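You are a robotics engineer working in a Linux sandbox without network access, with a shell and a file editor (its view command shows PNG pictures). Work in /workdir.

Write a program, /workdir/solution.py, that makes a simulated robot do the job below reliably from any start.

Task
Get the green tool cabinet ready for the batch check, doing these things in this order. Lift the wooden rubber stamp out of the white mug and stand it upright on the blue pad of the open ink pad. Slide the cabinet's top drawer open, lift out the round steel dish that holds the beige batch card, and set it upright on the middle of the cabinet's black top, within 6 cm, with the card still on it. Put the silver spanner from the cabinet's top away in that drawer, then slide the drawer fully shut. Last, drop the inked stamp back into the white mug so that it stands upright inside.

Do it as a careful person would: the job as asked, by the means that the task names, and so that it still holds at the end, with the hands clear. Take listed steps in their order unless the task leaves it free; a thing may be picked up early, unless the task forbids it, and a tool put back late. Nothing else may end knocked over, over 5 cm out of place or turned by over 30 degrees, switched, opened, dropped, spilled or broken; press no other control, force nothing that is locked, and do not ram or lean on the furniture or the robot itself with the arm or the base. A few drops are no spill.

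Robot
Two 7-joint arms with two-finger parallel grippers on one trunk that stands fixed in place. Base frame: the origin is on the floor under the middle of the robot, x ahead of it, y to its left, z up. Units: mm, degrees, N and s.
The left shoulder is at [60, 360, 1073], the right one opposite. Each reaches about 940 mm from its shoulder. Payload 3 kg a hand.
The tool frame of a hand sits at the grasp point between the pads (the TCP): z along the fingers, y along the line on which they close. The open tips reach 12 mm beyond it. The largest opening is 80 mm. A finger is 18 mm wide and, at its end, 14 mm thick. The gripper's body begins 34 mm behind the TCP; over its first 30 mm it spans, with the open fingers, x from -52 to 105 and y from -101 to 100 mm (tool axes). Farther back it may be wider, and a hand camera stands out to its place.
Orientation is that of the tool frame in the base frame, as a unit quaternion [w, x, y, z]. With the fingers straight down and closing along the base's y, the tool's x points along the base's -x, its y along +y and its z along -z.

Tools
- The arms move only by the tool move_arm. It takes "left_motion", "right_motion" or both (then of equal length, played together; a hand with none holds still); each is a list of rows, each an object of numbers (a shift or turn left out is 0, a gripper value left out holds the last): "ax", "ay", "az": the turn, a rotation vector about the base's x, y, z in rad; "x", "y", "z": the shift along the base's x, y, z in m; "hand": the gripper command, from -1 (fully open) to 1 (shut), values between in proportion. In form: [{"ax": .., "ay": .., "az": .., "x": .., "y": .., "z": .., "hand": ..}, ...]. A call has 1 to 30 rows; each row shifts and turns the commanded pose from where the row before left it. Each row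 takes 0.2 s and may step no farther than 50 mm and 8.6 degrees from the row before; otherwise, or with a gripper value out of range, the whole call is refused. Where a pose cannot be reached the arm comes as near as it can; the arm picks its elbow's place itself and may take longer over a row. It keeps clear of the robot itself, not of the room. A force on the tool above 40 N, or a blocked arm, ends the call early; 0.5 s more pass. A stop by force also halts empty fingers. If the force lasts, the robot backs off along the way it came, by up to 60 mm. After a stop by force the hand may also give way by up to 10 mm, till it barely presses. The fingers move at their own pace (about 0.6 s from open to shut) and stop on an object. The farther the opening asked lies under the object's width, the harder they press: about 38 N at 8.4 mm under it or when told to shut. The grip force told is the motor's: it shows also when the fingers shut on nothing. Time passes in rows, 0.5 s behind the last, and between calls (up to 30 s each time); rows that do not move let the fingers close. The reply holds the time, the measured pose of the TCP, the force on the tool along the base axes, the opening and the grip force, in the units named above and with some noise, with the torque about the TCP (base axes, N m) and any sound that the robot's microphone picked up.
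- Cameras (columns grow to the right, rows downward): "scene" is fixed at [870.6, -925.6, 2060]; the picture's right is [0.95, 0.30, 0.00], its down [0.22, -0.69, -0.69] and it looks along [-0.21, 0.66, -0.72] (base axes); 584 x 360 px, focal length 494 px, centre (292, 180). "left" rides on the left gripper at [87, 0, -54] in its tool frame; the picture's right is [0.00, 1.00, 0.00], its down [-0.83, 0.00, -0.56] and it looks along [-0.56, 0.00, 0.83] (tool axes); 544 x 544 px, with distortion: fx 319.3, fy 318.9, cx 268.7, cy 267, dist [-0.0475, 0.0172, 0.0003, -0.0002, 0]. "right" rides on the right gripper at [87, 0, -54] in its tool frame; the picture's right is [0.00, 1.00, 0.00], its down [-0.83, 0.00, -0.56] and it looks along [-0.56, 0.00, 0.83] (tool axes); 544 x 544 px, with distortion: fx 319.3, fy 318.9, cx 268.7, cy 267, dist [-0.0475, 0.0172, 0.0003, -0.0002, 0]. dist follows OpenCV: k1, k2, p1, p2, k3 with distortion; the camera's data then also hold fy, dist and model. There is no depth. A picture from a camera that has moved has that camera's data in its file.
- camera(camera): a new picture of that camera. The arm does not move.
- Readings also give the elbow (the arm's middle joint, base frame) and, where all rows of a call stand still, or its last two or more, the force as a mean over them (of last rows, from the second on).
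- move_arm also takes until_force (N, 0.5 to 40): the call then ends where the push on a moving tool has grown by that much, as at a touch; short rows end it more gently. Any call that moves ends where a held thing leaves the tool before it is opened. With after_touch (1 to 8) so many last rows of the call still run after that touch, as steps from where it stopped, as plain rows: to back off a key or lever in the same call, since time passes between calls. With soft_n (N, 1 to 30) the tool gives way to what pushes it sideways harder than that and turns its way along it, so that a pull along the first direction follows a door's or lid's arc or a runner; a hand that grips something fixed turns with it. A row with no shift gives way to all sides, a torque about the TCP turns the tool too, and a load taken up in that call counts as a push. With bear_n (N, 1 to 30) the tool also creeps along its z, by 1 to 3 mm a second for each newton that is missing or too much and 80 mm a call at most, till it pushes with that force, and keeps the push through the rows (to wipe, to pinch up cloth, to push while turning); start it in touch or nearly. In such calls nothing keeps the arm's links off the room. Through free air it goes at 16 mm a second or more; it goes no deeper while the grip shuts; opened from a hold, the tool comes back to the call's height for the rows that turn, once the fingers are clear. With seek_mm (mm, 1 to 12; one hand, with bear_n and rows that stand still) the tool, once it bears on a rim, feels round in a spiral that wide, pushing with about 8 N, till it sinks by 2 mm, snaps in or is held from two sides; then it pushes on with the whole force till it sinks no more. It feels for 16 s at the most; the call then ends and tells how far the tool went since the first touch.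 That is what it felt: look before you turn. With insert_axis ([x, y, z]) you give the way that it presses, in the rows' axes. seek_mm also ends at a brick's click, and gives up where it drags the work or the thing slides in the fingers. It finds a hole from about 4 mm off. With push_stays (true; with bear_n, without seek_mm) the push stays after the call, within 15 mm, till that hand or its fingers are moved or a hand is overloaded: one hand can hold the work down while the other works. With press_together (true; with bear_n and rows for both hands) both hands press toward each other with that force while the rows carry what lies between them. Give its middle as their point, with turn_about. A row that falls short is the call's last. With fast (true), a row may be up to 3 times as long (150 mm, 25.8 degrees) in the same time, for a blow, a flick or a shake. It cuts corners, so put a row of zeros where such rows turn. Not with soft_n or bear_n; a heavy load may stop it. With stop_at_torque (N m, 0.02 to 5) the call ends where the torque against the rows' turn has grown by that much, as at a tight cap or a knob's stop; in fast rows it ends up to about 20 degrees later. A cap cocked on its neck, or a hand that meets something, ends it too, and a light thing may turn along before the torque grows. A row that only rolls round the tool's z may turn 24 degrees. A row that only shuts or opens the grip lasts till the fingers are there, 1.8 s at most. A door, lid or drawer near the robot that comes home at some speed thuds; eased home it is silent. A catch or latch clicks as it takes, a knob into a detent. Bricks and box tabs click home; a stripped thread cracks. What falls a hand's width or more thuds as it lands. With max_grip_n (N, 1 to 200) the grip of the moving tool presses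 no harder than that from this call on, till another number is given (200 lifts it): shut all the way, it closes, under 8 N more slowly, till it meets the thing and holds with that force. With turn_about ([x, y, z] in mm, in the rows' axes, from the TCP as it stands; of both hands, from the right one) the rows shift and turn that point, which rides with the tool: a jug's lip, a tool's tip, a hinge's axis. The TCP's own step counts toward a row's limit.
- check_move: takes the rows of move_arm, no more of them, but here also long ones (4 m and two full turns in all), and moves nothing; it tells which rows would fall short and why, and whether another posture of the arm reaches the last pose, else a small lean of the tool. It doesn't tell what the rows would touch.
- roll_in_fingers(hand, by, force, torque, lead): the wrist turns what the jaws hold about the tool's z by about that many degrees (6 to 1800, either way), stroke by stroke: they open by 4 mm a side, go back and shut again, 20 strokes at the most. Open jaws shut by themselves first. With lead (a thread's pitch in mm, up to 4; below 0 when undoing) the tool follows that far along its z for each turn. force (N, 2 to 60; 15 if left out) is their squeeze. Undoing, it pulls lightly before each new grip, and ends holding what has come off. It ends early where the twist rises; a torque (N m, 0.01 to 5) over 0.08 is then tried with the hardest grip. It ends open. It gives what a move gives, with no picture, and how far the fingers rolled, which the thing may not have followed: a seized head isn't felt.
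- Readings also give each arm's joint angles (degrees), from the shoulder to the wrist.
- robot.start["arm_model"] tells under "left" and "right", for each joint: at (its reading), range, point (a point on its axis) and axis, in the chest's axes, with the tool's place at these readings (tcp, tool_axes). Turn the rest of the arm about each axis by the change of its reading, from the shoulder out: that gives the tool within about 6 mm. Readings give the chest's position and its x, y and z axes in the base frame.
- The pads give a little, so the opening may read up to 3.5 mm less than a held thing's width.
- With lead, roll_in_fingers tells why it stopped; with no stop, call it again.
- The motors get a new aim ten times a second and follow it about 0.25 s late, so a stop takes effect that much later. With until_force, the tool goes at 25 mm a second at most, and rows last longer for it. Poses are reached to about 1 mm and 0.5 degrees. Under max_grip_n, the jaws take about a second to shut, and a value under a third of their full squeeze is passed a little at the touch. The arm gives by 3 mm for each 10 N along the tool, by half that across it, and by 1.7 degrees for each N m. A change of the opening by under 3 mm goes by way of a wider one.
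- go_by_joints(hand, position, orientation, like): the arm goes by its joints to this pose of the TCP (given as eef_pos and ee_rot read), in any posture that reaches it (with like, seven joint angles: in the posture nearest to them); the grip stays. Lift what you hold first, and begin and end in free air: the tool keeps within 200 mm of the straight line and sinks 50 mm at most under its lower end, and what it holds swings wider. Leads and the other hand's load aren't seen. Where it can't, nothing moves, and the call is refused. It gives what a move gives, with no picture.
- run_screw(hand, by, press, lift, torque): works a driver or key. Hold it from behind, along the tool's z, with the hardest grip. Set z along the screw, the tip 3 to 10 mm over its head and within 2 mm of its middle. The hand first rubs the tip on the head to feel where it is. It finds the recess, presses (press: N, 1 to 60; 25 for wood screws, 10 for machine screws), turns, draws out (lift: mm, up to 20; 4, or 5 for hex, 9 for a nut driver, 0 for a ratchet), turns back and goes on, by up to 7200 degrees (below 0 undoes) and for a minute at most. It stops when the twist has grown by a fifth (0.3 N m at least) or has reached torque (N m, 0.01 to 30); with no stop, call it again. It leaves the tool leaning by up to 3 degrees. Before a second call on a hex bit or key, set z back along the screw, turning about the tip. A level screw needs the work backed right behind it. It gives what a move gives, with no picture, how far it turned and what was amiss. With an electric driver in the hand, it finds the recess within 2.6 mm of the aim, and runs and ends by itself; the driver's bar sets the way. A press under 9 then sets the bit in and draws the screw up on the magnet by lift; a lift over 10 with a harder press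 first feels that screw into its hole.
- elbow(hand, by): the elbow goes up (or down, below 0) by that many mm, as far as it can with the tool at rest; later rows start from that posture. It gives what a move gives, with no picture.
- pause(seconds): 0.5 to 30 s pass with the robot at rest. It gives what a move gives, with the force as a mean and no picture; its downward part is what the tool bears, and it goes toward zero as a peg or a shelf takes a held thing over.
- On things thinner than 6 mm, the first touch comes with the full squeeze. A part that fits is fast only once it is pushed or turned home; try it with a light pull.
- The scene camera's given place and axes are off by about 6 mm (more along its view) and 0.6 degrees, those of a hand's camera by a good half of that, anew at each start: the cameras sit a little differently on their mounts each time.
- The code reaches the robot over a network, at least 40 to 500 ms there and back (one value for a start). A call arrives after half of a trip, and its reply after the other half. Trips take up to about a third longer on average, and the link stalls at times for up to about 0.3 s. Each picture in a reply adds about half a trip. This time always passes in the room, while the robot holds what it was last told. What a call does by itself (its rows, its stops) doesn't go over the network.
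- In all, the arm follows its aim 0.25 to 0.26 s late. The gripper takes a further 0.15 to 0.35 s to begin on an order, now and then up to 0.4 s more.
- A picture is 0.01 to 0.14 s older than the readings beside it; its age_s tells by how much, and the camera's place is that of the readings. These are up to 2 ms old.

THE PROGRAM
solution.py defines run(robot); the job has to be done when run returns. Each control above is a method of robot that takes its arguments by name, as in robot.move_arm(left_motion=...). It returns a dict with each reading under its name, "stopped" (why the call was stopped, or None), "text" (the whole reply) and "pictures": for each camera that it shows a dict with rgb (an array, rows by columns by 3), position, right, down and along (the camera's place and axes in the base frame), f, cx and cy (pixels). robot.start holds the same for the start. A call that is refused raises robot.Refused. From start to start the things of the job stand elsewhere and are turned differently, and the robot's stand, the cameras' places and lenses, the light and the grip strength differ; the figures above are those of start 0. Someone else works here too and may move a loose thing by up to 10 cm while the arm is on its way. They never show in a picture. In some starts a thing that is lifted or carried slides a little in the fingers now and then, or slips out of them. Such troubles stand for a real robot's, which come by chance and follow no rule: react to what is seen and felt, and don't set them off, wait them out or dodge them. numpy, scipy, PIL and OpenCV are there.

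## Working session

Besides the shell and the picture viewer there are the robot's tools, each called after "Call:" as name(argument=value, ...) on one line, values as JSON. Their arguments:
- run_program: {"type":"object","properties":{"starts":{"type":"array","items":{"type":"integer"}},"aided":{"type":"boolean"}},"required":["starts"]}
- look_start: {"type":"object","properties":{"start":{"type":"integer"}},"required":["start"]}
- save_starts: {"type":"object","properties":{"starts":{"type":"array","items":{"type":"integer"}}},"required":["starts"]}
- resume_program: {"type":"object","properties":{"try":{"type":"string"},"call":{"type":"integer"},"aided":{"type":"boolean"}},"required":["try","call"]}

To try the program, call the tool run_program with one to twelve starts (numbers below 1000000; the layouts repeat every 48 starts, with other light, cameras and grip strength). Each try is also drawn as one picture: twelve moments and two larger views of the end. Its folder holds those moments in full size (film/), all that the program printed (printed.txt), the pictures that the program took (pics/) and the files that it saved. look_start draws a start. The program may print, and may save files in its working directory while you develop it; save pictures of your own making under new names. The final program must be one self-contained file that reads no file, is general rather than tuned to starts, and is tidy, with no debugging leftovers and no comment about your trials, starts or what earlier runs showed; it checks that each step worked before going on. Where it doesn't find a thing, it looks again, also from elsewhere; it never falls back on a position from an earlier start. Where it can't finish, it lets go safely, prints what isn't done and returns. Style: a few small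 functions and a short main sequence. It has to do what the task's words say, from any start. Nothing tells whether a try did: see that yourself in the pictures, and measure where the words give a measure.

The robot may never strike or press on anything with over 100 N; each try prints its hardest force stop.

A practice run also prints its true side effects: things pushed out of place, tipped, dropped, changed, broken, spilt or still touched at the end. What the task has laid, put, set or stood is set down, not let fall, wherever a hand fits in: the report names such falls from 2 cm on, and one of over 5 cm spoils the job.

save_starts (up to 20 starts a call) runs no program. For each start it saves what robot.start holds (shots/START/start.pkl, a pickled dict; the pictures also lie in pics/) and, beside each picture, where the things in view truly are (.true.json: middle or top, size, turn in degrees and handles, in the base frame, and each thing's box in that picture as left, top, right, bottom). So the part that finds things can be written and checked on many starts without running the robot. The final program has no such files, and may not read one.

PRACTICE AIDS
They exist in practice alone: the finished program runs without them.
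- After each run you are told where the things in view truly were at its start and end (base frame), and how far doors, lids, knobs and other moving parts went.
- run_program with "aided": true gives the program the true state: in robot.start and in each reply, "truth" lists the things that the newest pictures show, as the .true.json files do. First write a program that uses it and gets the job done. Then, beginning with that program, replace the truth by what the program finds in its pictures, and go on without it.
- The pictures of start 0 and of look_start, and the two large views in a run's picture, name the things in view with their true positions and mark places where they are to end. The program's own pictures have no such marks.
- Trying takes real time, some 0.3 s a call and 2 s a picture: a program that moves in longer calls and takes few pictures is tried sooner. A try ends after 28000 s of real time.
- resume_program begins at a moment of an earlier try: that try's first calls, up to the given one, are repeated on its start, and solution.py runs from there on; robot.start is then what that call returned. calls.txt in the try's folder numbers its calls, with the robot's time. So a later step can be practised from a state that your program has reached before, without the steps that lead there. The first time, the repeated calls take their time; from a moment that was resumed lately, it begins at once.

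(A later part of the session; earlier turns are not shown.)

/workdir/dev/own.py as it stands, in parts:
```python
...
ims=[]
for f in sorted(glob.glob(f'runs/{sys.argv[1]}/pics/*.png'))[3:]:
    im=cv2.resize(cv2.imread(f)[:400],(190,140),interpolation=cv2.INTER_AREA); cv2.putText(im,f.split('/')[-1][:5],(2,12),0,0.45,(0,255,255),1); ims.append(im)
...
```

Call:
run_program(starts=[626,627,628,629,630,631,632,633,634,635,636,637])

```text
start 626: the program ran to its end; ended at 333 s after 166 calls; force stops 1, the hardest at 40 N; side effects: none; picture: runs/086_start626/film.png
truly, at the start (base frame, mm): rubber stamp middle [761.0, -200.0, 1003.0], turned 0.0 degrees; ink pad top [918.0, 220.0, 974.0], turned 60.0 degrees; top tool cabinet drawer middle [769.0, 0.0, 872.0], slid to 0.0 (shut 0.0, open 375.0); tool cabinet top top [868.0, 0.0, 960.0], turned -90.0 degrees; spanner middle [711.0, 13.0, 964.0], turned 127.0 degrees; enamel mug middle [776.0, -200.0, 1000.0], turned 0.0 degrees
truly, at the end (base frame, mm): rubber stamp middle [760.0, -201.0, 1003.0], turned 0.0 degrees; ink pad top [918.0, 220.0, 974.0], turned 60.0 degrees; top tool cabinet drawer middle [769.0, 0.0, 872.0], slid to -0.0 (shut 0.0, open 375.0); steel parts dish middle [869.0, 3.0, 977.0], turned 21.0 degrees; tool cabinet top top [868.0, 0.0, 960.0], turned -90.0 degrees; enamel mug middle [776.0, -201.0, 1000.0], turned 0.0 degrees; rubber mallet middle [420.0, -778.0, 929.0], turned 85.0 degrees
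truly, parts that move: top tool cabinet drawer slides from 0 (shut) to 375 (open) mm: 0 at the start, 0 to 363.3 on the way, -0 at the end; second tool cabinet drawer slides from 0 (shut) to 375 (open) mm: 0 at the start, 0 to 0 on the way, 0 at the end; third tool cabinet drawer slides from 0 (shut) to 375 (open) mm: 0 at the start, 0 to 0 on the way, 0 at the end; fourth tool cabinet drawer slides from 0 (shut) to 375 (open) mm: 0 at the start, 0 to 0 on the way, 0 at the end

start 627: the program ran to its end; ended at 266 s after 121 calls; force stops 0; side effects: none; picture: runs/086_start627/film.png
truly, at the start (base frame, mm): rubber stamp middle [808.0, -300.0, 1003.0], turned 0.0 degrees; ink pad top [717.0, 37.0, 974.0], turned 66.0 degrees; top tool cabinet drawer middle [719.0, -100.0, 872.0], slid to 0.0 (shut 0.0, open 375.0); tool cabinet top top [818.0, -100.0, 960.0], turned -90.0 degrees; spanner middle [723.0, -145.0, 964.0], turned 83.0 degrees; enamel mug middle [823.0, -300.0, 1000.0], turned 0.0 degrees; ink pad middle [684.0, 52.0, 968.0], turned 66.0 degrees
truly, at the end (base frame, mm): rubber stamp middle [808.0, -299.0, 1003.0], turned 0.0 degrees; ink pad top [717.0, 38.0, 974.0], turned 66.0 degrees; top tool cabinet drawer middle [719.0, -100.0, 872.0], slid to -0.0 (shut 0.0, open 375.0); steel parts dish middle [816.0, -106.0, 977.0], turned -98.0 degrees; tool cabinet top top [818.0, -100.0, 960.0], turned -90.0 degrees; spanner middle [780.0, -100.0, 856.0], turned 0.0 degrees; enamel mug middle [823.0, -301.0, 1000.0], turned 0.0 degrees
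truly, parts that move: top tool cabinet drawer slides from 0 (shut) to 375 (open) mm: 0 at the start, 0 to 365 on the way, -0 at the end; second tool cabinet drawer slides from 0 (shut) to 375 (open) mm: 0 at the start, 0 to 0 on the way, 0 at the end; third tool cabinet drawer slides from 0 (shut) to 375 (open) mm: 0 at the start, 0 to 0 on the way, 0 at the end; fourth tool cabinet drawer slides from 0 (shut) to 375 (open) mm: 0 at the start, 0 to 0 on the way, 0 at the end

start 628: the program ran to its end; ended at 274 s after 125 calls; force stops 0; side effects: none; picture: runs/086_start628/film.png
truly, at the start (base frame, mm): rubber stamp middle [703.0, -200.0, 1003.0], turned 0.0 degrees; ink pad top [846.0, 178.0, 974.0], turned 126.0 degrees; top tool cabinet drawer middle [719.0, 0.0, 872.0], slid to 0.0 (shut 0.0, open 375.0); tool cabinet top top [818.0, 0.0, 960.0], turned -90.0 degrees; spanner middle [687.0, -97.0, 964.0], turned -6.0 degrees; enamel mug middle [718.0, -200.0, 1000.0], turned 0.0 degrees
truly, at the end (base frame, mm): rubber stamp middle [704.0, -197.0, 1003.0], turned -74.0 degrees; top tool cabinet drawer middle [719.0, 0.0, 872.0], slid to -0.0 (shut 0.0, open 375.0); enamel mug middle [718.0, -200.0, 1000.0], turned 0.0 degrees
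truly, parts that move: top tool cabinet drawer slides from 0 (shut) to 375 (open) mm: 0 at the start, 0 to 363.2 on the way, -0 at the end; second tool cabinet drawer slides from 0 (shut) to 375 (open) mm: 0 at the start, 0 to 0 on the way, 0 at the end; third tool cabinet drawer slides from 0 (shut) to 375 (open) mm: 0 at the start, 0 to 0 on the way, 0 at the end; fourth tool cabinet drawer slides from 0 (shut) to 375 (open) mm: 0 at the start, 0 to 0 on the way, 0 at the end

start 629: the program ran to its end; ended at 435 s after 187 calls; force stops 0; side effects: none; picture: runs/086_start629/film.png
truly, at the start (base frame, mm): rubber stamp middle [786.0, -200.0, 1003.0], turned 0.0 degrees; ink pad top [811.0, 241.0, 974.0], turned -180.0 degrees; top tool cabinet drawer middle [719.0, 0.0, 872.0], slid to 0.0 (shut 0.0, open 375.0); tool cabinet top top [818.0, 0.0, 960.0], turned -90.0 degrees; spanner middle [656.0, -120.0, 964.0], turned -101.0 degrees; enamel mug middle [801.0, -200.0, 1000.0], turned 0.0 degrees
truly, at the end (base frame, mm): rubber stamp middle [786.0, -200.0, 1003.0], turned -179.0 degrees; ink pad top [811.0, 241.0, 974.0], turned -180.0 degrees; top tool cabinet drawer middle [719.0, 0.0, 872.0], slid to -0.0 (shut 0.0, open 375.0); steel parts dish middle [815.0, -1.0, 977.0], turned -173.0 degrees; tool cabinet top top [818.0, 0.0, 960.0], turned -90.0 degrees; enamel mug middle [801.0, -201.0, 1000.0], turned 0.0 degrees
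truly, parts that move: top tool cabinet drawer slides from 0 (shut) to 375 (open) mm: 0 at the start, 0 to 367.4 on the way, -0 at the end; second tool cabinet drawer slides from 0 (shut) to 375 (open) mm: 0 at the start, 0 to 0 on the way, 0 at the end; third tool cabinet drawer slides from 0 (shut) to 375 (open) mm: 0 at the start, 0 to 0 on the way, 0 at the end; fourth tool cabinet drawer slides from 0 (shut) to 375 (open) mm: 0 at the start, 0 to 0 on the way, 0 at the end

start 630: the program ran to its end; ended at 331 s after 148 calls; force stops 0; side effects: none; picture: runs/086_start630/film.png
truly, at the start (base frame, mm): rubber stamp middle [800.0, -250.0, 1003.0], turned 0.0 degrees; ink pad top [726.0, 115.0, 974.0], turned -111.0 degrees; top tool cabinet drawer middle [719.0, -50.0, 872.0], slid to 0.0 (shut 0.0, open 375.0); tool cabinet top top [818.0, -50.0, 960.0], turned -90.0 degrees; spanner middle [642.0, -77.0, 964.0], turned -110.0 degrees; enamel mug middle [815.0, -250.0, 1000.0], turned 0.0 degrees; ink pad middle [760.0, 102.0, 968.0], turned -111.0 degrees
truly, at the end (base frame, mm): rubber stamp middle [801.0, -251.0, 1003.0], turned -1.0 degrees; ink pad top [726.0, 115.0, 974.0], turned -111.0 degrees; top tool cabinet drawer middle [719.0, -50.0, 872.0], slid to -0.0 (shut 0.0, open 375.0); steel parts dish middle [819.0, -49.0, 977.0], turned -163.0 degrees; tool cabinet top top [818.0, -50.0, 960.0], turned -90.0 degrees; spanner middle [779.0, -51.0, 856.0], turned 1.0 degrees; enamel mug middle [814.0, -253.0, 1000.0], turned -1.0 degrees
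truly, parts that move: top tool cabinet drawer slides from 0 (shut) to 375 (open) mm: 0 at the start, 0 to 366.1 on the way, -0 at the end; second tool cabinet drawer slides from 0 (shut) to 375 (open) mm: 0 at the start, 0 to 0 on the way, 0 at the end; third tool cabinet drawer slides from 0 (shut) to 375 (open) mm: 0 at the start, 0 to 0 on the way, 0 at the end; fourth tool cabinet drawer slides from 0 (shut) to 375 (open) mm: 0 at the start, 0 to 0 on the way, 0 at the end

start 631: the program ran to its end; ended at 330 s after 163 calls; force stops 0; side effects: none; picture: runs/086_start631/film.png
truly, at the start (base frame, mm): rubber stamp middle [850.0, -68.0, 1003.0], turned 0.0 degrees; ink pad top [880.0, 235.0, 974.0], turned -24.0 degrees; top tool cabinet drawer middle [819.0, 50.0, 872.0], slid to 0.0 (shut 0.0, open 375.0); tool cabinet top top [918.0, 50.0, 960.0], turned -90.0 degrees; spanner middle [748.0, 164.0, 964.0], turned 78.0 degrees; enamel mug middle [865.0, -68.0, 1000.0], turned 0.0 degrees
truly, at the end (base frame, mm): rubber stamp middle [852.0, -67.0, 1003.0], turned -40.0 degrees; ink pad top [880.0, 235.0, 974.0], turned -24.0 degrees; top tool cabinet drawer middle [819.0, 50.0, 872.0], slid to -0.0 (shut 0.0, open 375.0); steel parts dish middle [916.0, 50.0, 977.0], turned 24.0 degrees; tool cabinet top top [918.0, 50.0, 960.0], turned -90.0 degrees; enamel mug middle [866.0, -68.0, 1000.0], turned 0.0 degrees; rubber mallet middle [470.0, -728.0, 929.0], turned 85.0 degrees
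truly, parts that move: top tool cabinet drawer slides from 0 (shut) to 375 (open) mm: 0 at the start, 0 to 363.1 on the way, -0 at the end; second tool cabinet drawer slides from 0 (shut) to 375 (open) mm: 0 at the start, 0 to 0 on the way, 0 at the end; third tool cabinet drawer slides from 0 (shut) to 375 (open) mm: 0 at the start, 0 to 0 on the way, 0 at the end; fourth tool cabinet drawer slides from 0 (shut) to 375 (open) mm: 0 at the start, 0 to 0 on the way, 0 at the end

start 632: the program ran to its end; ended at 404 s after 148 calls; force stops 0; side effects: none; picture: runs/086_start632/film.png
truly, at the start (base frame, mm): rubber stamp middle [750.0, -278.0, 1003.0], turned 0.0 degrees; ink pad top [716.0, 117.0, 974.0], turned 90.0 degrees; top tool cabinet drawer middle [719.0, -50.0, 872.0], slid to 0.0 (shut 0.0, open 375.0); tool cabinet top top [818.0, -50.0, 960.0], turned -90.0 degrees; spanner middle [625.0, -89.0, 964.0], turned 87.0 degrees; enamel mug middle [765.0, -278.0, 1000.0], turned 0.0 degrees; ink pad middle [680.0, 117.0, 968.0], turned 90.0 degrees
truly, at the end (base frame, mm): rubber stamp middle [753.0, -280.0, 1003.0], turned 2.0 degrees; top tool cabinet drawer middle [719.0, -50.0, 872.0], slid to -0.0 (shut 0.0, open 375.0); spanner middle [783.0, -49.0, 856.0], turned 1.0 degrees; enamel mug middle [766.0, -278.0, 1000.0], turned 0.0 degrees
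truly, parts that move: top tool cabinet drawer slides from 0 (shut) to 375 (open) mm: 0 at the start, 0 to 363.9 on the way, -0 at the end; second tool cabinet drawer slides from 0 (shut) to 375 (open) mm: 0 at the start, 0 to 0 on the way, 0 at the end; third tool cabinet drawer slides from 0 (shut) to 375 (open) mm: 0 at the start, 0 to 0 on the way, 0 at the end; fourth tool cabinet drawer slides from 0 (shut) to 375 (open) mm: 0 at the start, 0 to 0 on the way, 0 at the end

start 633: the program ran to its end; ended at 387 s after 176 calls; force stops 0; side effects: none; picture: runs/086_start633/film.png
truly, at the start (base frame, mm): rubber stamp middle [850.0, -192.0, 1003.0], turned 0.0 degrees; ink pad top [831.0, 191.0, 974.0], turned 88.0 degrees; top tool cabinet drawer middle [819.0, 50.0, 872.0], slid to 0.0 (shut 0.0, open 375.0); tool cabinet top top [918.0, 50.0, 960.0], turned -90.0 degrees; spanner middle [738.0, -10.0, 964.0], turned 70.0 degrees; enamel mug middle [865.0, -192.0, 1000.0], turned 0.0 degrees
truly, at the end (base frame, mm): rubber stamp middle [849.0, -193.0, 1003.0], turned 135.0 degrees; ink pad top [831.0, 191.0, 974.0], turned 88.0 degrees; top tool cabinet drawer middle [819.0, 50.0, 872.0], slid to -0.0 (shut 0.0, open 375.0); steel parts dish middle [877.0, 49.0, 977.0], turned -120.0 degrees; tool cabinet top top [918.0, 50.0, 960.0], turned -90.0 degrees; enamel mug middle [864.0, -193.0, 1000.0], turned 0.0 degrees; rubber mallet middle [470.0, -728.0, 929.0], turned 85.0 degrees
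truly, parts that move: top tool cabinet drawer slides from 0 (shut) to 375 (open) mm: 0 at the start, 0 to 363.5 on the way, -0 at the end; second tool cabinet drawer slides from 0 (shut) to 375 (open) mm: 0 at the start, 0 to 0 on the way, 0 at the end; third tool cabinet drawer slides from 0 (shut) to 375 (open) mm: 0 at the start, 0 to 0 on the way, 0 at the end; fourth tool cabinet drawer slides from 0 (shut) to 375 (open) mm: 0 at the start, 0 to 0 on the way, 0 at the end

start 634: the program ran to its end; ended at 288 s after 137 calls; force stops 0; side effects: none; picture: runs/086_start634/film.png
truly, at the start (base frame, mm): rubber stamp middle [717.0, 414.0, 1003.0], turned 45.0 degrees; ink pad top [433.0, 681.0, 974.0], turned -144.0 degrees; top tool cabinet drawer middle [579.0, 508.0, 872.0], slid to 0.0 (shut 0.0, open 375.0); tool cabinet top top [649.0, 578.0, 960.0], turned -45.0 degrees; spanner middle [529.0, 438.0, 964.0], turned 134.0 degrees; enamel mug middle [728.0, 425.0, 1000.0], turned 45.0 degrees; ink pad middle [454.0, 652.0, 968.0], turned -144.0 degrees
truly, at the end (base frame, mm): rubber stamp middle [717.0, 414.0, 1003.0], turned 43.0 degrees; ink pad top [433.0, 681.0, 974.0], turned -144.0 degrees; top tool cabinet drawer middle [579.0, 508.0, 872.0], slid to -0.0 (shut 0.0, open 375.0); steel parts dish middle [650.0, 574.0, 977.0], turned -51.0 degrees; tool cabinet top top [649.0, 578.0, 960.0], turned -45.0 degrees; enamel mug middle [728.0, 425.0, 1000.0], turned 45.0 degrees; ink pad middle [454.0, 652.0, 968.0], turned -144.0 degrees; batch card middle [650.0, 574.0, 974.0], turned -51.0 degrees; green sole unit middle [458.0, -670.0, 921.0], turned 135.0 degrees
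truly, parts that move: top tool cabinet drawer slides from 0 (shut) to 375 (open) mm: 0 at the start, 0 to 215.3 on the way, -0 at the end; second tool cabinet drawer slides from 0 (shut) to 375 (open) mm: 0 at the start, 0 to 0 on the way, 0 at the end; third tool cabinet drawer slides from 0 (shut) to 375 (open) mm: 0 at the start, 0 to 0 on the way, 0 at the end; fourth tool cabinet drawer slides from 0 (shut) to 375 (open) mm: 0 at the start, 0 to 0 on the way, 0 at the end

start 635: the program ran to its end; ended at 358 s after 157 calls; force stops 0; side effects: none; picture: runs/086_start635/film.png
truly, at the start (base frame, mm): rubber stamp middle [750.0, -190.0, 1003.0], turned 0.0 degrees; ink pad top [977.0, 207.0, 974.0], turned 168.0 degrees; top tool cabinet drawer middle [719.0, -50.0, 872.0], slid to 0.0 (shut 0.0, open 375.0); tool cabinet top top [818.0, -50.0, 960.0], turned -90.0 degrees; spanner middle [709.0, 108.0, 964.0], turned -84.0 degrees; enamel mug middle [765.0, -190.0, 1000.0], turned 0.0 degrees
truly, at the end (base frame, mm): rubber stamp middle [750.0, -190.0, 1003.0], turned 0.0 degrees; ink pad top [977.0, 208.0, 974.0], turned 168.0 degrees; top tool cabinet drawer middle [719.0, -50.0, 872.0], slid to -0.0 (shut 0.0, open 375.0); steel parts dish middle [820.0, -47.0, 977.0], turned -104.0 degrees; tool cabinet top top [818.0, -50.0, 960.0], turned -90.0 degrees; enamel mug middle [765.0, -191.0, 1000.0], turned 0.0 degrees
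truly, parts that move: top tool cabinet drawer slides from 0 (shut) to 375 (open) mm: 0 at the start, 0 to 360.8 on the way, -0 at the end; second tool cabinet drawer slides from 0 (shut) to 375 (open) mm: 0 at the start, 0 to 0 on the way, 0 at the end; third tool cabinet drawer slides from 0 (shut) to 375 (open) mm: 0 at the start, 0 to 0 on the way, 0 at the end; fourth tool cabinet drawer slides from 0 (shut) to 375 (open) mm: 0 at the start, 0 to 0 on the way, 0 at the end

start 636: the program ran to its end; ended at 379 s after 186 calls; force stops 0; side effects: none; picture: runs/086_start636/film.png
truly, at the start (base frame, mm): rubber stamp middle [800.0, -164.0, 1003.0], turned 0.0 degrees; ink pad top [854.0, 156.0, 974.0], turned 93.0 degrees; top tool cabinet drawer middle [769.0, 0.0, 872.0], slid to 0.0 (shut 0.0, open 375.0); tool cabinet top top [868.0, 0.0, 960.0], turned -90.0 degrees; spanner middle [673.0, -42.0, 964.0], turned -82.0 degrees; enamel mug middle [815.0, -164.0, 1000.0], turned 0.0 degrees; ink pad middle [818.0, 154.0, 968.0], turned 93.0 degrees
truly, at the end (base frame, mm): rubber stamp middle [800.0, -165.0, 1003.0], turned 0.0 degrees; ink pad top [854.0, 156.0, 974.0], turned 93.0 degrees; top tool cabinet drawer middle [769.0, 0.0, 872.0], slid to -0.0 (shut 0.0, open 375.0); steel parts dish middle [861.0, -1.0, 977.0], turned -117.0 degrees; tool cabinet top top [868.0, 0.0, 960.0], turned -90.0 degrees; enamel mug middle [815.0, -164.0, 1000.0], turned 0.0 degrees; rubber mallet middle [420.0, -778.0, 929.0], turned 85.0 degrees
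truly, parts that move: top tool cabinet drawer slides from 0 (shut) to 375 (open) mm: 0 at the start, 0 to 368.2 on the way, -0 at the end; second tool cabinet drawer slides from 0 (shut) to 375 (open) mm: 0 at the start, 0 to 0 on the way, 0 at the end; third tool cabinet drawer slides from 0 (shut) to 375 (open) mm: 0 at the start, 0 to 0 on the way, 0 at the end; fourth tool cabinet drawer slides from 0 (shut) to 375 (open) mm: 0 at the start, 0 to 0 on the way, 0 at the end

start 637: the program ran to its end; ended at 452 s after 214 calls; force stops 0; side effects: none; picture: runs/086_start637/film.png
truly, at the start (base frame, mm): rubber stamp middle [850.0, -191.0, 1003.0], turned 0.0 degrees; ink pad top [862.0, 254.0, 974.0], turned -25.0 degrees; top tool cabinet drawer middle [819.0, 50.0, 872.0], slid to 0.0 (shut 0.0, open 375.0); tool cabinet top top [918.0, 50.0, 960.0], turned -90.0 degrees; spanner middle [790.0, 46.0, 964.0], turned -63.0 degrees; enamel mug middle [865.0, -191.0, 1000.0], turned 0.0 degrees
truly, at the end (base frame, mm): rubber stamp middle [850.0, -197.0, 1003.0], turned 1.0 degrees; ink pad top [861.0, 254.0, 974.0], turned -25.0 degrees; top tool cabinet drawer middle [819.0, 50.0, 872.0], slid to -0.0 (shut 0.0, open 375.0); steel parts dish middle [916.0, 55.0, 977.0], turned -158.0 degrees; tool cabinet top top [918.0, 50.0, 960.0], turned -90.0 degrees; enamel mug middle [865.0, -195.0, 1000.0], turned 5.0 degrees; rubber mallet middle [470.0, -728.0, 929.0], turned 85.0 degrees
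truly, parts that move: top tool cabinet drawer slides from 0 (shut) to 375 (open) mm: 0 at the start, 0 to 365.4 on the way, -0 at the end; second tool cabinet drawer slides from 0 (shut) to 375 (open) mm: 0 at the start, 0 to 0 on the way, 0 at the end; third tool cabinet drawer slides from 0 (shut) to 375 (open) mm: 0 at the start, 0 to 0 on the way, 0 at the end; fourth tool cabinet drawer slides from 0 (shut) to 375 (open) mm: 0 at the start, 0 to 0 on the way, 0 at the end
```

```bash
cd /workdir; cat runs/086_*/printed.txt; cat > dev/last.py <<'E'
# last.py run out : the last hand picture of every try of a run
import sys,glob,cv2,numpy as np
ims=[]
for d in sorted(glob.glob(f'runs/{sys.argv[1]}_*')):
    f=sorted(glob.glob(d+'/pics/*.png'))[-1]
    im=cv2.resize(cv2.imread(f)[:380],(340,238),interpolation=cv2.INTER_AREA); cv2.putText(im,d.split('start')[-1],(2,16),0,0.6,(0,255,255),2); ims.append(im)
while len(ims)%4: ims.append(ims[0]*0)
cv2.imwrite(sys.argv[2],np.vstack([np.hstack(ims[i:i+4]) for i in range(0,len(ims),4)]))
E
python dev/last.py 086 /tmp/l.png
```

```text
(no output)
```

View /tmp/l.png

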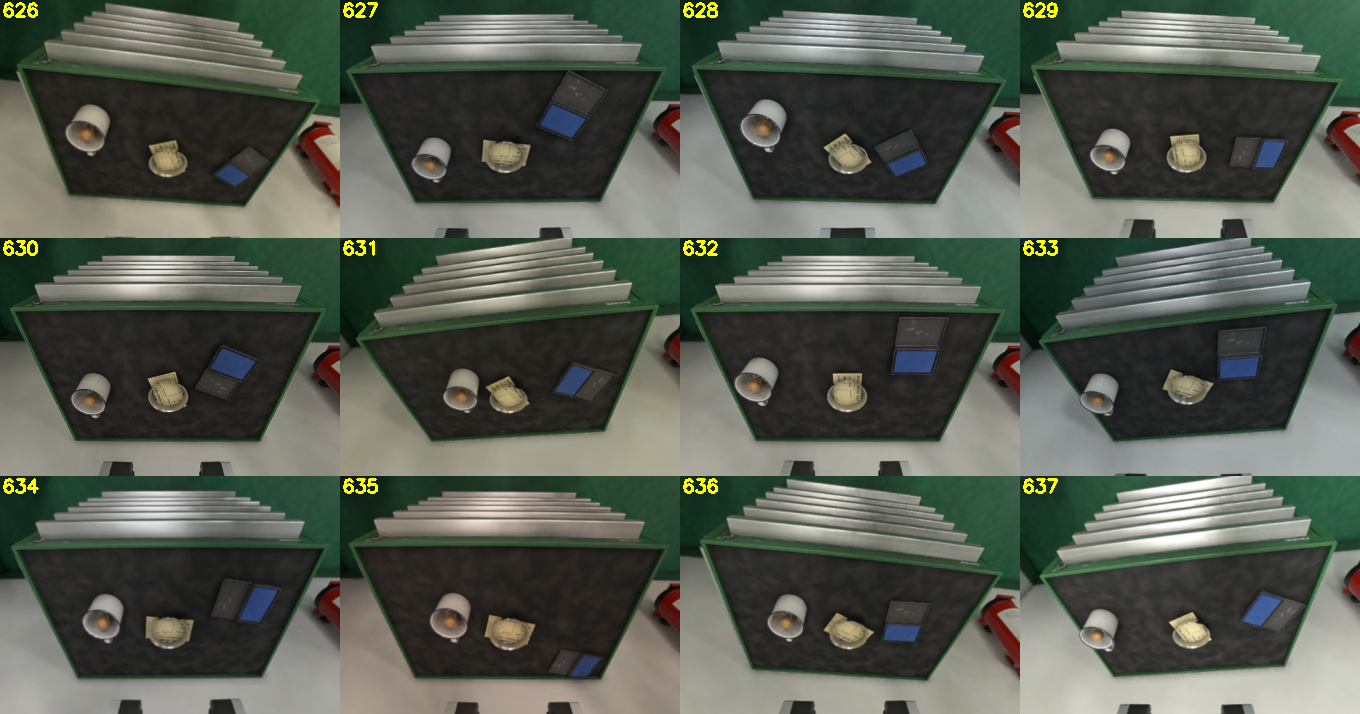

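Call:
run_program(starts=[638,639,640,641,642,643,644,645,646,647,648,649])

```text
start 638: the program ran to its end; ended at 374 s after 172 calls; force stops 0; side effects: none; picture: runs/087_start638/film.png
truly, at the start (base frame, mm): rubber stamp middle [750.0, -199.0, 1003.0], turned 0.0 degrees; ink pad top [889.0, 229.0, 974.0], turned -178.0 degrees; top tool cabinet drawer middle [719.0, -50.0, 872.0], slid to 0.0 (shut 0.0, open 375.0); tool cabinet top top [818.0, -50.0, 960.0], turned -90.0 degrees; spanner middle [635.0, -58.0, 964.0], turned 99.0 degrees; enamel mug middle [765.0, -199.0, 1000.0], turned 0.0 degrees
truly, at the end (base frame, mm): rubber stamp middle [748.0, -201.0, 1003.0], turned -1.0 degrees; ink pad top [889.0, 229.0, 974.0], turned -178.0 degrees; top tool cabinet drawer middle [719.0, -50.0, 872.0], slid to -0.0 (shut 0.0, open 375.0); steel parts dish middle [816.0, -46.0, 977.0], turned 40.0 degrees; tool cabinet top top [818.0, -50.0, 960.0], turned -90.0 degrees; enamel mug middle [765.0, -199.0, 1000.0], turned 0.0 degrees
truly, parts that move: top tool cabinet drawer slides from 0 (shut) to 375 (open) mm: 0 at the start, 0 to 363.5 on the way, -0 at the end; second tool cabinet drawer slides from 0 (shut) to 375 (open) mm: 0 at the start, 0 to 0 on the way, 0 at the end; third tool cabinet drawer slides from 0 (shut) to 375 (open) mm: 0 at the start, 0 to 0 on the way, 0 at the end; fourth tool cabinet drawer slides from 0 (shut) to 375 (open) mm: 0 at the start, 0 to 0 on the way, 0 at the end

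start 639: the program ran to its end; ended at 346 s after 158 calls; force stops 0; side effects: none; picture: runs/087_start639/film.png
truly, at the start (base frame, mm): rubber stamp middle [776.0, -150.0, 1003.0], turned 0.0 degrees; ink pad top [938.0, 318.0, 974.0], turned 114.0 degrees; top tool cabinet drawer middle [719.0, 50.0, 872.0], slid to 0.0 (shut 0.0, open 375.0); tool cabinet top top [818.0, 50.0, 960.0], turned -90.0 degrees; spanner middle [647.0, 0.0, 964.0], turned -110.0 degrees; enamel mug middle [791.0, -150.0, 1000.0], turned 0.0 degrees
truly, at the end (base frame, mm): rubber stamp middle [776.0, -151.0, 1003.0], turned 2.0 degrees; ink pad top [938.0, 318.0, 974.0], turned 114.0 degrees; top tool cabinet drawer middle [719.0, 50.0, 872.0], slid to -0.0 (shut 0.0, open 375.0); steel parts dish middle [819.0, 49.0, 977.0], turned 44.0 degrees; tool cabinet top top [818.0, 50.0, 960.0], turned -90.0 degrees; enamel mug middle [791.0, -150.0, 1000.0], turned 0.0 degrees; rubber mallet middle [370.0, -728.0, 929.0], turned 85.0 degrees
truly, parts that move: top tool cabinet drawer slides from 0 (shut) to 375 (open) mm: 0 at the start, 0 to 362.8 on the way, -0 at the end; second tool cabinet drawer slides from 0 (shut) to 375 (open) mm: 0 at the start, 0 to 0 on the way, 0 at the end; third tool cabinet drawer slides from 0 (shut) to 375 (open) mm: 0 at the start, 0 to 0 on the way, 0 at the end; fourth tool cabinet drawer slides from 0 (shut) to 375 (open) mm: 0 at the start, 0 to 0 on the way, 0 at the end

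start 640: the program ran to its end; ended at 300 s after 122 calls; force stops 0; side effects: none; picture: runs/087_start640/film.png
truly, at the start (base frame, mm): rubber stamp middle [750.0, -118.0, 1003.0], turned 0.0 degrees; ink pad top [859.0, 206.0, 974.0], turned -36.0 degrees; top tool cabinet drawer middle [719.0, 0.0, 872.0], slid to 0.0 (shut 0.0, open 375.0); tool cabinet top top [818.0, 0.0, 960.0], turned -90.0 degrees; spanner middle [679.0, 219.0, 964.0], turned -154.0 degrees; enamel mug middle [765.0, -118.0, 1000.0], turned 0.0 degrees
truly, at the end (base frame, mm): rubber stamp middle [750.0, -119.0, 1003.0], turned -75.0 degrees; ink pad top [859.0, 206.0, 974.0], turned -36.0 degrees; top tool cabinet drawer middle [719.0, 0.0, 872.0], slid to -0.0 (shut 0.0, open 375.0); steel parts dish middle [817.0, 1.0, 977.0], turned 20.0 degrees; tool cabinet top top [818.0, 0.0, 960.0], turned -90.0 degrees; enamel mug middle [765.0, -120.0, 1000.0], turned 0.0 degrees
truly, parts that move: top tool cabinet drawer slides from 0 (shut) to 375 (open) mm: 0 at the start, 0 to 362.5 on the way, -0 at the end; second tool cabinet drawer slides from 0 (shut) to 375 (open) mm: 0 at the start, 0 to 0 on the way, 0 at the end; third tool cabinet drawer slides from 0 (shut) to 375 (open) mm: 0 at the start, 0 to 0 on the way, 0 at the end; fourth tool cabinet drawer slides from 0 (shut) to 375 (open) mm: 0 at the start, 0 to 0 on the way, 0 at the end

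start 641: the program ran to its end; ended at 284 s after 129 calls; force stops 0; side effects: none; picture: runs/087_start641/film.png
truly, at the start (base frame, mm): rubber stamp middle [714.0, -200.0, 1003.0], turned 0.0 degrees; ink pad top [718.0, 246.0, 974.0], turned -101.0 degrees; top tool cabinet drawer middle [719.0, 0.0, 872.0], slid to 0.0 (shut 0.0, open 375.0); tool cabinet top top [818.0, 0.0, 960.0], turned -90.0 degrees; spanner middle [637.0, -9.0, 964.0], turned -109.0 degrees; enamel mug middle [729.0, -200.0, 1000.0], turned 0.0 degrees
truly, at the end (base frame, mm): rubber stamp middle [712.0, -202.0, 1003.0], turned 111.0 degrees; ink pad top [718.0, 246.0, 974.0], turned -101.0 degrees; top tool cabinet drawer middle [719.0, 0.0, 872.0], slid to -0.0 (shut 0.0, open 375.0); steel parts dish middle [819.0, 1.0, 977.0], turned -174.0 degrees; tool cabinet top top [818.0, 0.0, 960.0], turned -90.0 degrees; enamel mug middle [729.0, -201.0, 1000.0], turned 0.0 degrees
truly, parts that move: top tool cabinet drawer slides from 0 (shut) to 375 (open) mm: 0 at the start, 0 to 365.7 on the way, -0 at the end; second tool cabinet drawer slides from 0 (shut) to 375 (open) mm: 0 at the start, 0 to 0 on the way, 0 at the end; third tool cabinet drawer slides from 0 (shut) to 375 (open) mm: 0 at the start, 0 to 0 on the way, 0 at the end; fourth tool cabinet drawer slides from 0 (shut) to 375 (open) mm: 0 at the start, 0 to 0 on the way, 0 at the end

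start 642: the program ran to its end; ended at 392 s after 171 calls; force stops 0; side effects: none; picture: runs/087_start642/film.png
truly, at the start (base frame, mm): rubber stamp middle [747.0, -200.0, 1003.0], turned 0.0 degrees; ink pad top [817.0, 153.0, 974.0], turned -79.0 degrees; top tool cabinet drawer middle [769.0, 0.0, 872.0], slid to 0.0 (shut 0.0, open 375.0); tool cabinet top top [868.0, 0.0, 960.0], turned -90.0 degrees; spanner middle [667.0, -30.0, 964.0], turned 90.0 degrees; enamel mug middle [762.0, -200.0, 1000.0], turned 0.0 degrees
truly, at the end (base frame, mm): rubber stamp middle [748.0, -202.0, 1003.0], turned -1.0 degrees; ink pad top [817.0, 153.0, 974.0], turned -79.0 degrees; top tool cabinet drawer middle [769.0, 0.0, 872.0], slid to -0.0 (shut 0.0, open 375.0); steel parts dish middle [869.0, -2.0, 977.0], turned -157.0 degrees; tool cabinet top top [868.0, 0.0, 960.0], turned -90.0 degrees; enamel mug middle [763.0, -201.0, 1000.0], turned 0.0 degrees; rubber mallet middle [420.0, -778.0, 929.0], turned 85.0 degrees
truly, parts that move: top tool cabinet drawer slides from 0 (shut) to 375 (open) mm: 0 at the start, 0 to 363.8 on the way, -0 at the end; second tool cabinet drawer slides from 0 (shut) to 375 (open) mm: 0 at the start, 0 to 0 on the way, 0 at the end; third tool cabinet drawer slides from 0 (shut) to 375 (open) mm: 0 at the start, 0 to 0 on the way, 0 at the end; fourth tool cabinet drawer slides from 0 (shut) to 375 (open) mm: 0 at the start, 0 to 0 on the way, 0 at the end

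start 643: the program ran to its end; ended at 274 s after 117 calls; force stops 0; side effects: none; picture: runs/087_start643/film.png
truly, at the start (base frame, mm): rubber stamp middle [791.0, 340.0, 1003.0], turned 45.0 degrees; ink pad top [706.0, 738.0, 974.0], turned 117.0 degrees; top tool cabinet drawer middle [685.0, 402.0, 872.0], slid to 0.0 (shut 0.0, open 375.0); tool cabinet top top [755.0, 472.0, 960.0], turned -45.0 degrees; spanner middle [668.0, 527.0, 964.0], turned 41.0 degrees; enamel mug middle [802.0, 351.0, 1000.0], turned 45.0 degrees
truly, at the end (base frame, mm): rubber stamp middle [792.0, 340.0, 1003.0], turned 44.0 degrees; ink pad top [705.0, 738.0, 974.0], turned 117.0 degrees; top tool cabinet drawer middle [685.0, 402.0, 872.0], slid to -0.0 (shut 0.0, open 375.0); steel parts dish middle [755.0, 475.0, 977.0], turned 45.0 degrees; tool cabinet top top [755.0, 472.0, 960.0], turned -45.0 degrees; enamel mug middle [802.0, 351.0, 1000.0], turned 45.0 degrees
truly, parts that move: top tool cabinet drawer slides from 0 (shut) to 375 (open) mm: 0 at the start, 0 to 365 on the way, -0 at the end; second tool cabinet drawer slides from 0 (shut) to 375 (open) mm: 0 at the start, 0 to 0 on the way, 0 at the end; third tool cabinet drawer slides from 0 (shut) to 375 (open) mm: 0 at the start, 0 to 0 on the way, 0 at the end; fourth tool cabinet drawer slides from 0 (shut) to 375 (open) mm: 0 at the start, 0 to 0 on the way, 0 at the end

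start 644: the program ran to its end; ended at 375 s after 181 calls; force stops 0; side effects: none; picture: runs/087_start644/film.png
truly, at the start (base frame, mm): rubber stamp middle [898.0, -50.0, 1003.0], turned 45.0 degrees; ink pad top [815.0, 305.0, 974.0], turned 101.0 degrees; top tool cabinet drawer middle [756.0, 49.0, 872.0], slid to 0.0 (shut 0.0, open 375.0); tool cabinet top top [826.0, 119.0, 960.0], turned -45.0 degrees; spanner middle [583.0, 160.0, 964.0], turned 121.0 degrees; enamel mug middle [909.0, -39.0, 1000.0], turned 45.0 degrees; ink pad middle [780.0, 298.0, 968.0], turned 101.0 degrees
truly, at the end (base frame, mm): rubber stamp middle [899.0, -53.0, 1003.0], turned -30.0 degrees; ink pad top [815.0, 305.0, 974.0], turned 101.0 degrees; top tool cabinet drawer middle [756.0, 49.0, 872.0], slid to -0.0 (shut 0.0, open 375.0); steel parts dish middle [821.0, 116.0, 977.0], turned 61.0 degrees; tool cabinet top top [826.0, 119.0, 960.0], turned -45.0 degrees; enamel mug middle [908.0, -39.0, 1000.0], turned 45.0 degrees
truly, parts that move: top tool cabinet drawer slides from 0 (shut) to 375 (open) mm: 0 at the start, 0 to 368.3 on the way, -0 at the end; second tool cabinet drawer slides from 0 (shut) to 375 (open) mm: 0 at the start, 0 to 0 on the way, 0 at the end; third tool cabinet drawer slides from 0 (shut) to 375 (open) mm: 0 at the start, 0 to 0 on the way, 0 at the end; fourth tool cabinet drawer slides from 0 (shut) to 375 (open) mm: 0 at the start, 0 to 0 on the way, 0 at the end

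start 645: the program ran to its end; ended at 355 s after 159 calls; force stops 0; side effects: none; picture: runs/087_start645/film.png
truly, at the start (base frame, mm): rubber stamp middle [744.0, -250.0, 1003.0], turned 0.0 degrees; ink pad top [933.0, 94.0, 974.0], turned 28.0 degrees; top tool cabinet drawer middle [769.0, -50.0, 872.0], slid to 0.0 (shut 0.0, open 375.0); tool cabinet top top [868.0, -50.0, 960.0], turned -90.0 degrees; spanner middle [736.0, 36.0, 964.0], turned -85.0 degrees; enamel mug middle [759.0, -250.0, 1000.0], turned 0.0 degrees
truly, at the end (base frame, mm): rubber stamp middle [740.0, -249.0, 1003.0], turned -1.0 degrees; ink pad top [933.0, 94.0, 974.0], turned 28.0 degrees; top tool cabinet drawer middle [769.0, -50.0, 872.0], slid to -0.0 (shut 0.0, open 375.0); steel parts dish middle [864.0, -44.0, 977.0], turned 100.0 degrees; tool cabinet top top [868.0, -50.0, 960.0], turned -90.0 degrees; enamel mug middle [759.0, -250.0, 1000.0], turned 0.0 degrees
truly, parts that move: top tool cabinet drawer slides from 0 (shut) to 375 (open) mm: 0 at the start, 0 to 366.3 on the way, -0 at the end; second tool cabinet drawer slides from 0 (shut) to 375 (open) mm: 0 at the start, 0 to 0 on the way, 0 at the end; third tool cabinet drawer slides from 0 (shut) to 375 (open) mm: 0 at the start, 0 to 0 on the way, 0 at the end; fourth tool cabinet drawer slides from 0 (shut) to 375 (open) mm: 0 at the start, 0 to 0 on the way, 0 at the end

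start 646: the program ran to its end; ended at 296 s after 117 calls; force stops 0; side effects: none; picture: runs/087_start646/film.png
truly, at the start (base frame, mm): rubber stamp middle [820.0, 312.0, 1003.0], turned 45.0 degrees; ink pad top [606.0, 658.0, 974.0], turned -114.0 degrees; top tool cabinet drawer middle [685.0, 402.0, 872.0], slid to 0.0 (shut 0.0, open 375.0); tool cabinet top top [755.0, 472.0, 960.0], turned -45.0 degrees; spanner middle [639.0, 412.0, 964.0], turned 153.0 degrees; enamel mug middle [830.0, 322.0, 1000.0], turned 45.0 degrees
truly, at the end (base frame, mm): rubber stamp middle [819.0, 312.0, 1003.0], turned -29.0 degrees; ink pad top [607.0, 658.0, 974.0], turned -114.0 degrees; top tool cabinet drawer middle [685.0, 402.0, 872.0], slid to -0.0 (shut 0.0, open 375.0); steel parts dish middle [752.0, 478.0, 977.0], turned 45.0 degrees; tool cabinet top top [755.0, 472.0, 960.0], turned -45.0 degrees; enamel mug middle [830.0, 322.0, 1000.0], turned 45.0 degrees; ink pad middle [640.0, 644.0, 968.0], turned -114.0 degrees
truly, parts that move: top tool cabinet drawer slides from 0 (shut) to 375 (open) mm: 0 at the start, 0 to 364.1 on the way, -0 at the end; second tool cabinet drawer slides from 0 (shut) to 375 (open) mm: 0 at the start, 0 to 0 on the way, 0 at the end; third tool cabinet drawer slides from 0 (shut) to 375 (open) mm: 0 at the start, 0 to 0 on the way, 0 at the end; fourth tool cabinet drawer slides from 0 (shut) to 375 (open) mm: 0 at the start, 0 to 0 on the way, 0 at the end

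start 647: the program ran to its end; ended at 228 s after 95 calls; force stops 0; side effects: none; picture: runs/087_start647/film.png
truly, at the start (base frame, mm): rubber stamp middle [670.0, 316.0, 1003.0], turned 45.0 degrees; ink pad top [521.0, 701.0, 974.0], turned 33.0 degrees; top tool cabinet drawer middle [544.0, 473.0, 872.0], slid to 0.0 (shut 0.0, open 375.0); tool cabinet top top [614.0, 543.0, 960.0], turned -45.0 degrees; spanner middle [407.0, 551.0, 964.0], turned 146.0 degrees; enamel mug middle [680.0, 327.0, 1000.0], turned 45.0 degrees; ink pad middle [502.0, 732.0, 968.0], turned 33.0 degrees
truly, at the end (base frame, mm): rubber stamp middle [522.0, 700.0, 1013.0], turned -147.0 degrees; ink pad top [522.0, 702.0, 974.0], turned 33.0 degrees; top tool cabinet drawer middle [424.0, 353.0, 872.0], slid to 169.4 (shut 0.0, open 375.0); tool cabinet top top [614.0, 543.0, 960.0], turned -45.0 degrees; spanner middle [407.0, 551.0, 964.0], turned 146.0 degrees; enamel mug middle [680.0, 326.0, 1000.0], turned 45.0 degrees; ink pad middle [502.0, 732.0, 968.0], turned 33.0 degrees
truly, parts that move: top tool cabinet drawer slides from 0 (shut) to 375 (open) mm: 0 at the start, 0 to 169.4 on the way, 169.4 at the end; second tool cabinet drawer slides from 0 (shut) to 375 (open) mm: 0 at the start, 0 to 0 on the way, 0 at the end; third tool cabinet drawer slides from 0 (shut) to 375 (open) mm: 0 at the start, 0 to 0 on the way, 0 at the end; fourth tool cabinet drawer slides from 0 (shut) to 375 (open) mm: 0 at the start, 0 to 0 on the way, 0 at the end
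Stopped: I can't find the dish. Not done: set the dish on the middle of the top; put the spanner in the drawer; shut the drawer; put the stamp back in the mug

start 648: the program ran to its end; ended at 441 s after 218 calls; force stops 1, the hardest at 40 N; side effects: none; picture: runs/087_start648/film.png
truly, at the start (base frame, mm): rubber stamp middle [875.0, -97.0, 1003.0], turned 45.0 degrees; ink pad top [692.0, 338.0, 974.0], turned 38.0 degrees; top tool cabinet drawer middle [685.0, 49.0, 872.0], slid to 0.0 (shut 0.0, open 375.0); tool cabinet top top [755.0, 119.0, 960.0], turned -45.0 degrees; spanner middle [581.0, 113.0, 964.0], turned 60.0 degrees; enamel mug middle [885.0, -86.0, 1000.0], turned 45.0 degrees; ink pad middle [670.0, 367.0, 968.0], turned 38.0 degrees
truly, at the end (base frame, mm): rubber stamp middle [874.0, -101.0, 1003.0], turned 152.0 degrees; ink pad top [693.0, 338.0, 974.0], turned 38.0 degrees; top tool cabinet drawer middle [685.0, 49.0, 872.0], slid to -0.0 (shut 0.0, open 375.0); steel parts dish middle [754.0, 121.0, 977.0], turned 8.0 degrees; tool cabinet top top [755.0, 119.0, 960.0], turned -45.0 degrees; enamel mug middle [885.0, -88.0, 1000.0], turned 45.0 degrees
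truly, parts that move: top tool cabinet drawer slides from 0 (shut) to 375 (open) mm: 0 at the start, 0 to 362.1 on the way, -0 at the end; second tool cabinet drawer slides from 0 (shut) to 375 (open) mm: 0 at the start, 0 to 0 on the way, 0 at the end; third tool cabinet drawer slides from 0 (shut) to 375 (open) mm: 0 at the start, 0 to 0 on the way, 0 at the end; fourth tool cabinet drawer slides from 0 (shut) to 375 (open) mm: 0 at the start, 0 to 0 on the way, 0 at the end

start 649: the program ran to its end; ended at 411 s after 202 calls; force stops 0; side effects: none; picture: runs/087_start649/film.png
truly, at the start (base frame, mm): rubber stamp middle [720.0, -300.0, 1003.0], turned 0.0 degrees; ink pad top [890.0, 102.0, 974.0], turned 73.0 degrees; top tool cabinet drawer middle [719.0, -100.0, 872.0], slid to 0.0 (shut 0.0, open 375.0); tool cabinet top top [818.0, -100.0, 960.0], turned -90.0 degrees; spanner middle [616.0, -170.0, 964.0], turned -83.0 degrees; enamel mug middle [735.0, -300.0, 1000.0], turned 0.0 degrees
truly, at the end (base frame, mm): rubber stamp middle [722.0, -300.0, 1003.0], turned -4.0 degrees; ink pad top [889.0, 102.0, 974.0], turned 73.0 degrees; top tool cabinet drawer middle [719.0, -100.0, 872.0], slid to -0.0 (shut 0.0, open 375.0); steel parts dish middle [813.0, -100.0, 977.0], turned 120.0 degrees; tool cabinet top top [818.0, -100.0, 960.0], turned -90.0 degrees; enamel mug middle [735.0, -301.0, 1000.0], turned 0.0 degrees
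truly, parts that move: top tool cabinet drawer slides from 0 (shut) to 375 (open) mm: 0 at the start, 0 to 364.2 on the way, -0 at the end; second tool cabinet drawer slides from 0 (shut) to 375 (open) mm: 0 at the start, 0 to 0 on the way, 0 at the end; third tool cabinet drawer slides from 0 (shut) to 375 (open) mm: 0 at the start, 0 to 0 on the way, 0 at the end; fourth tool cabinet drawer slides from 0 (shut) to 375 (open) mm: 0 at the start, 0 to 0 on the way, 0 at the end
```

```bash
cd /workdir; cmp solution.py dev/pure_v8.py && echo "solution.py is v8"; grep . runs/087_*/printed.txt; python dev/last.py 087 /tmp/l.png
```

```text
solution.py is v8
runs/087_start647/printed.txt:Stopped: I can't find the dish. Not done: set the dish on the middle of the top; put the spanner in the drawer; shut the drawer; put the stamp back in the mug
```

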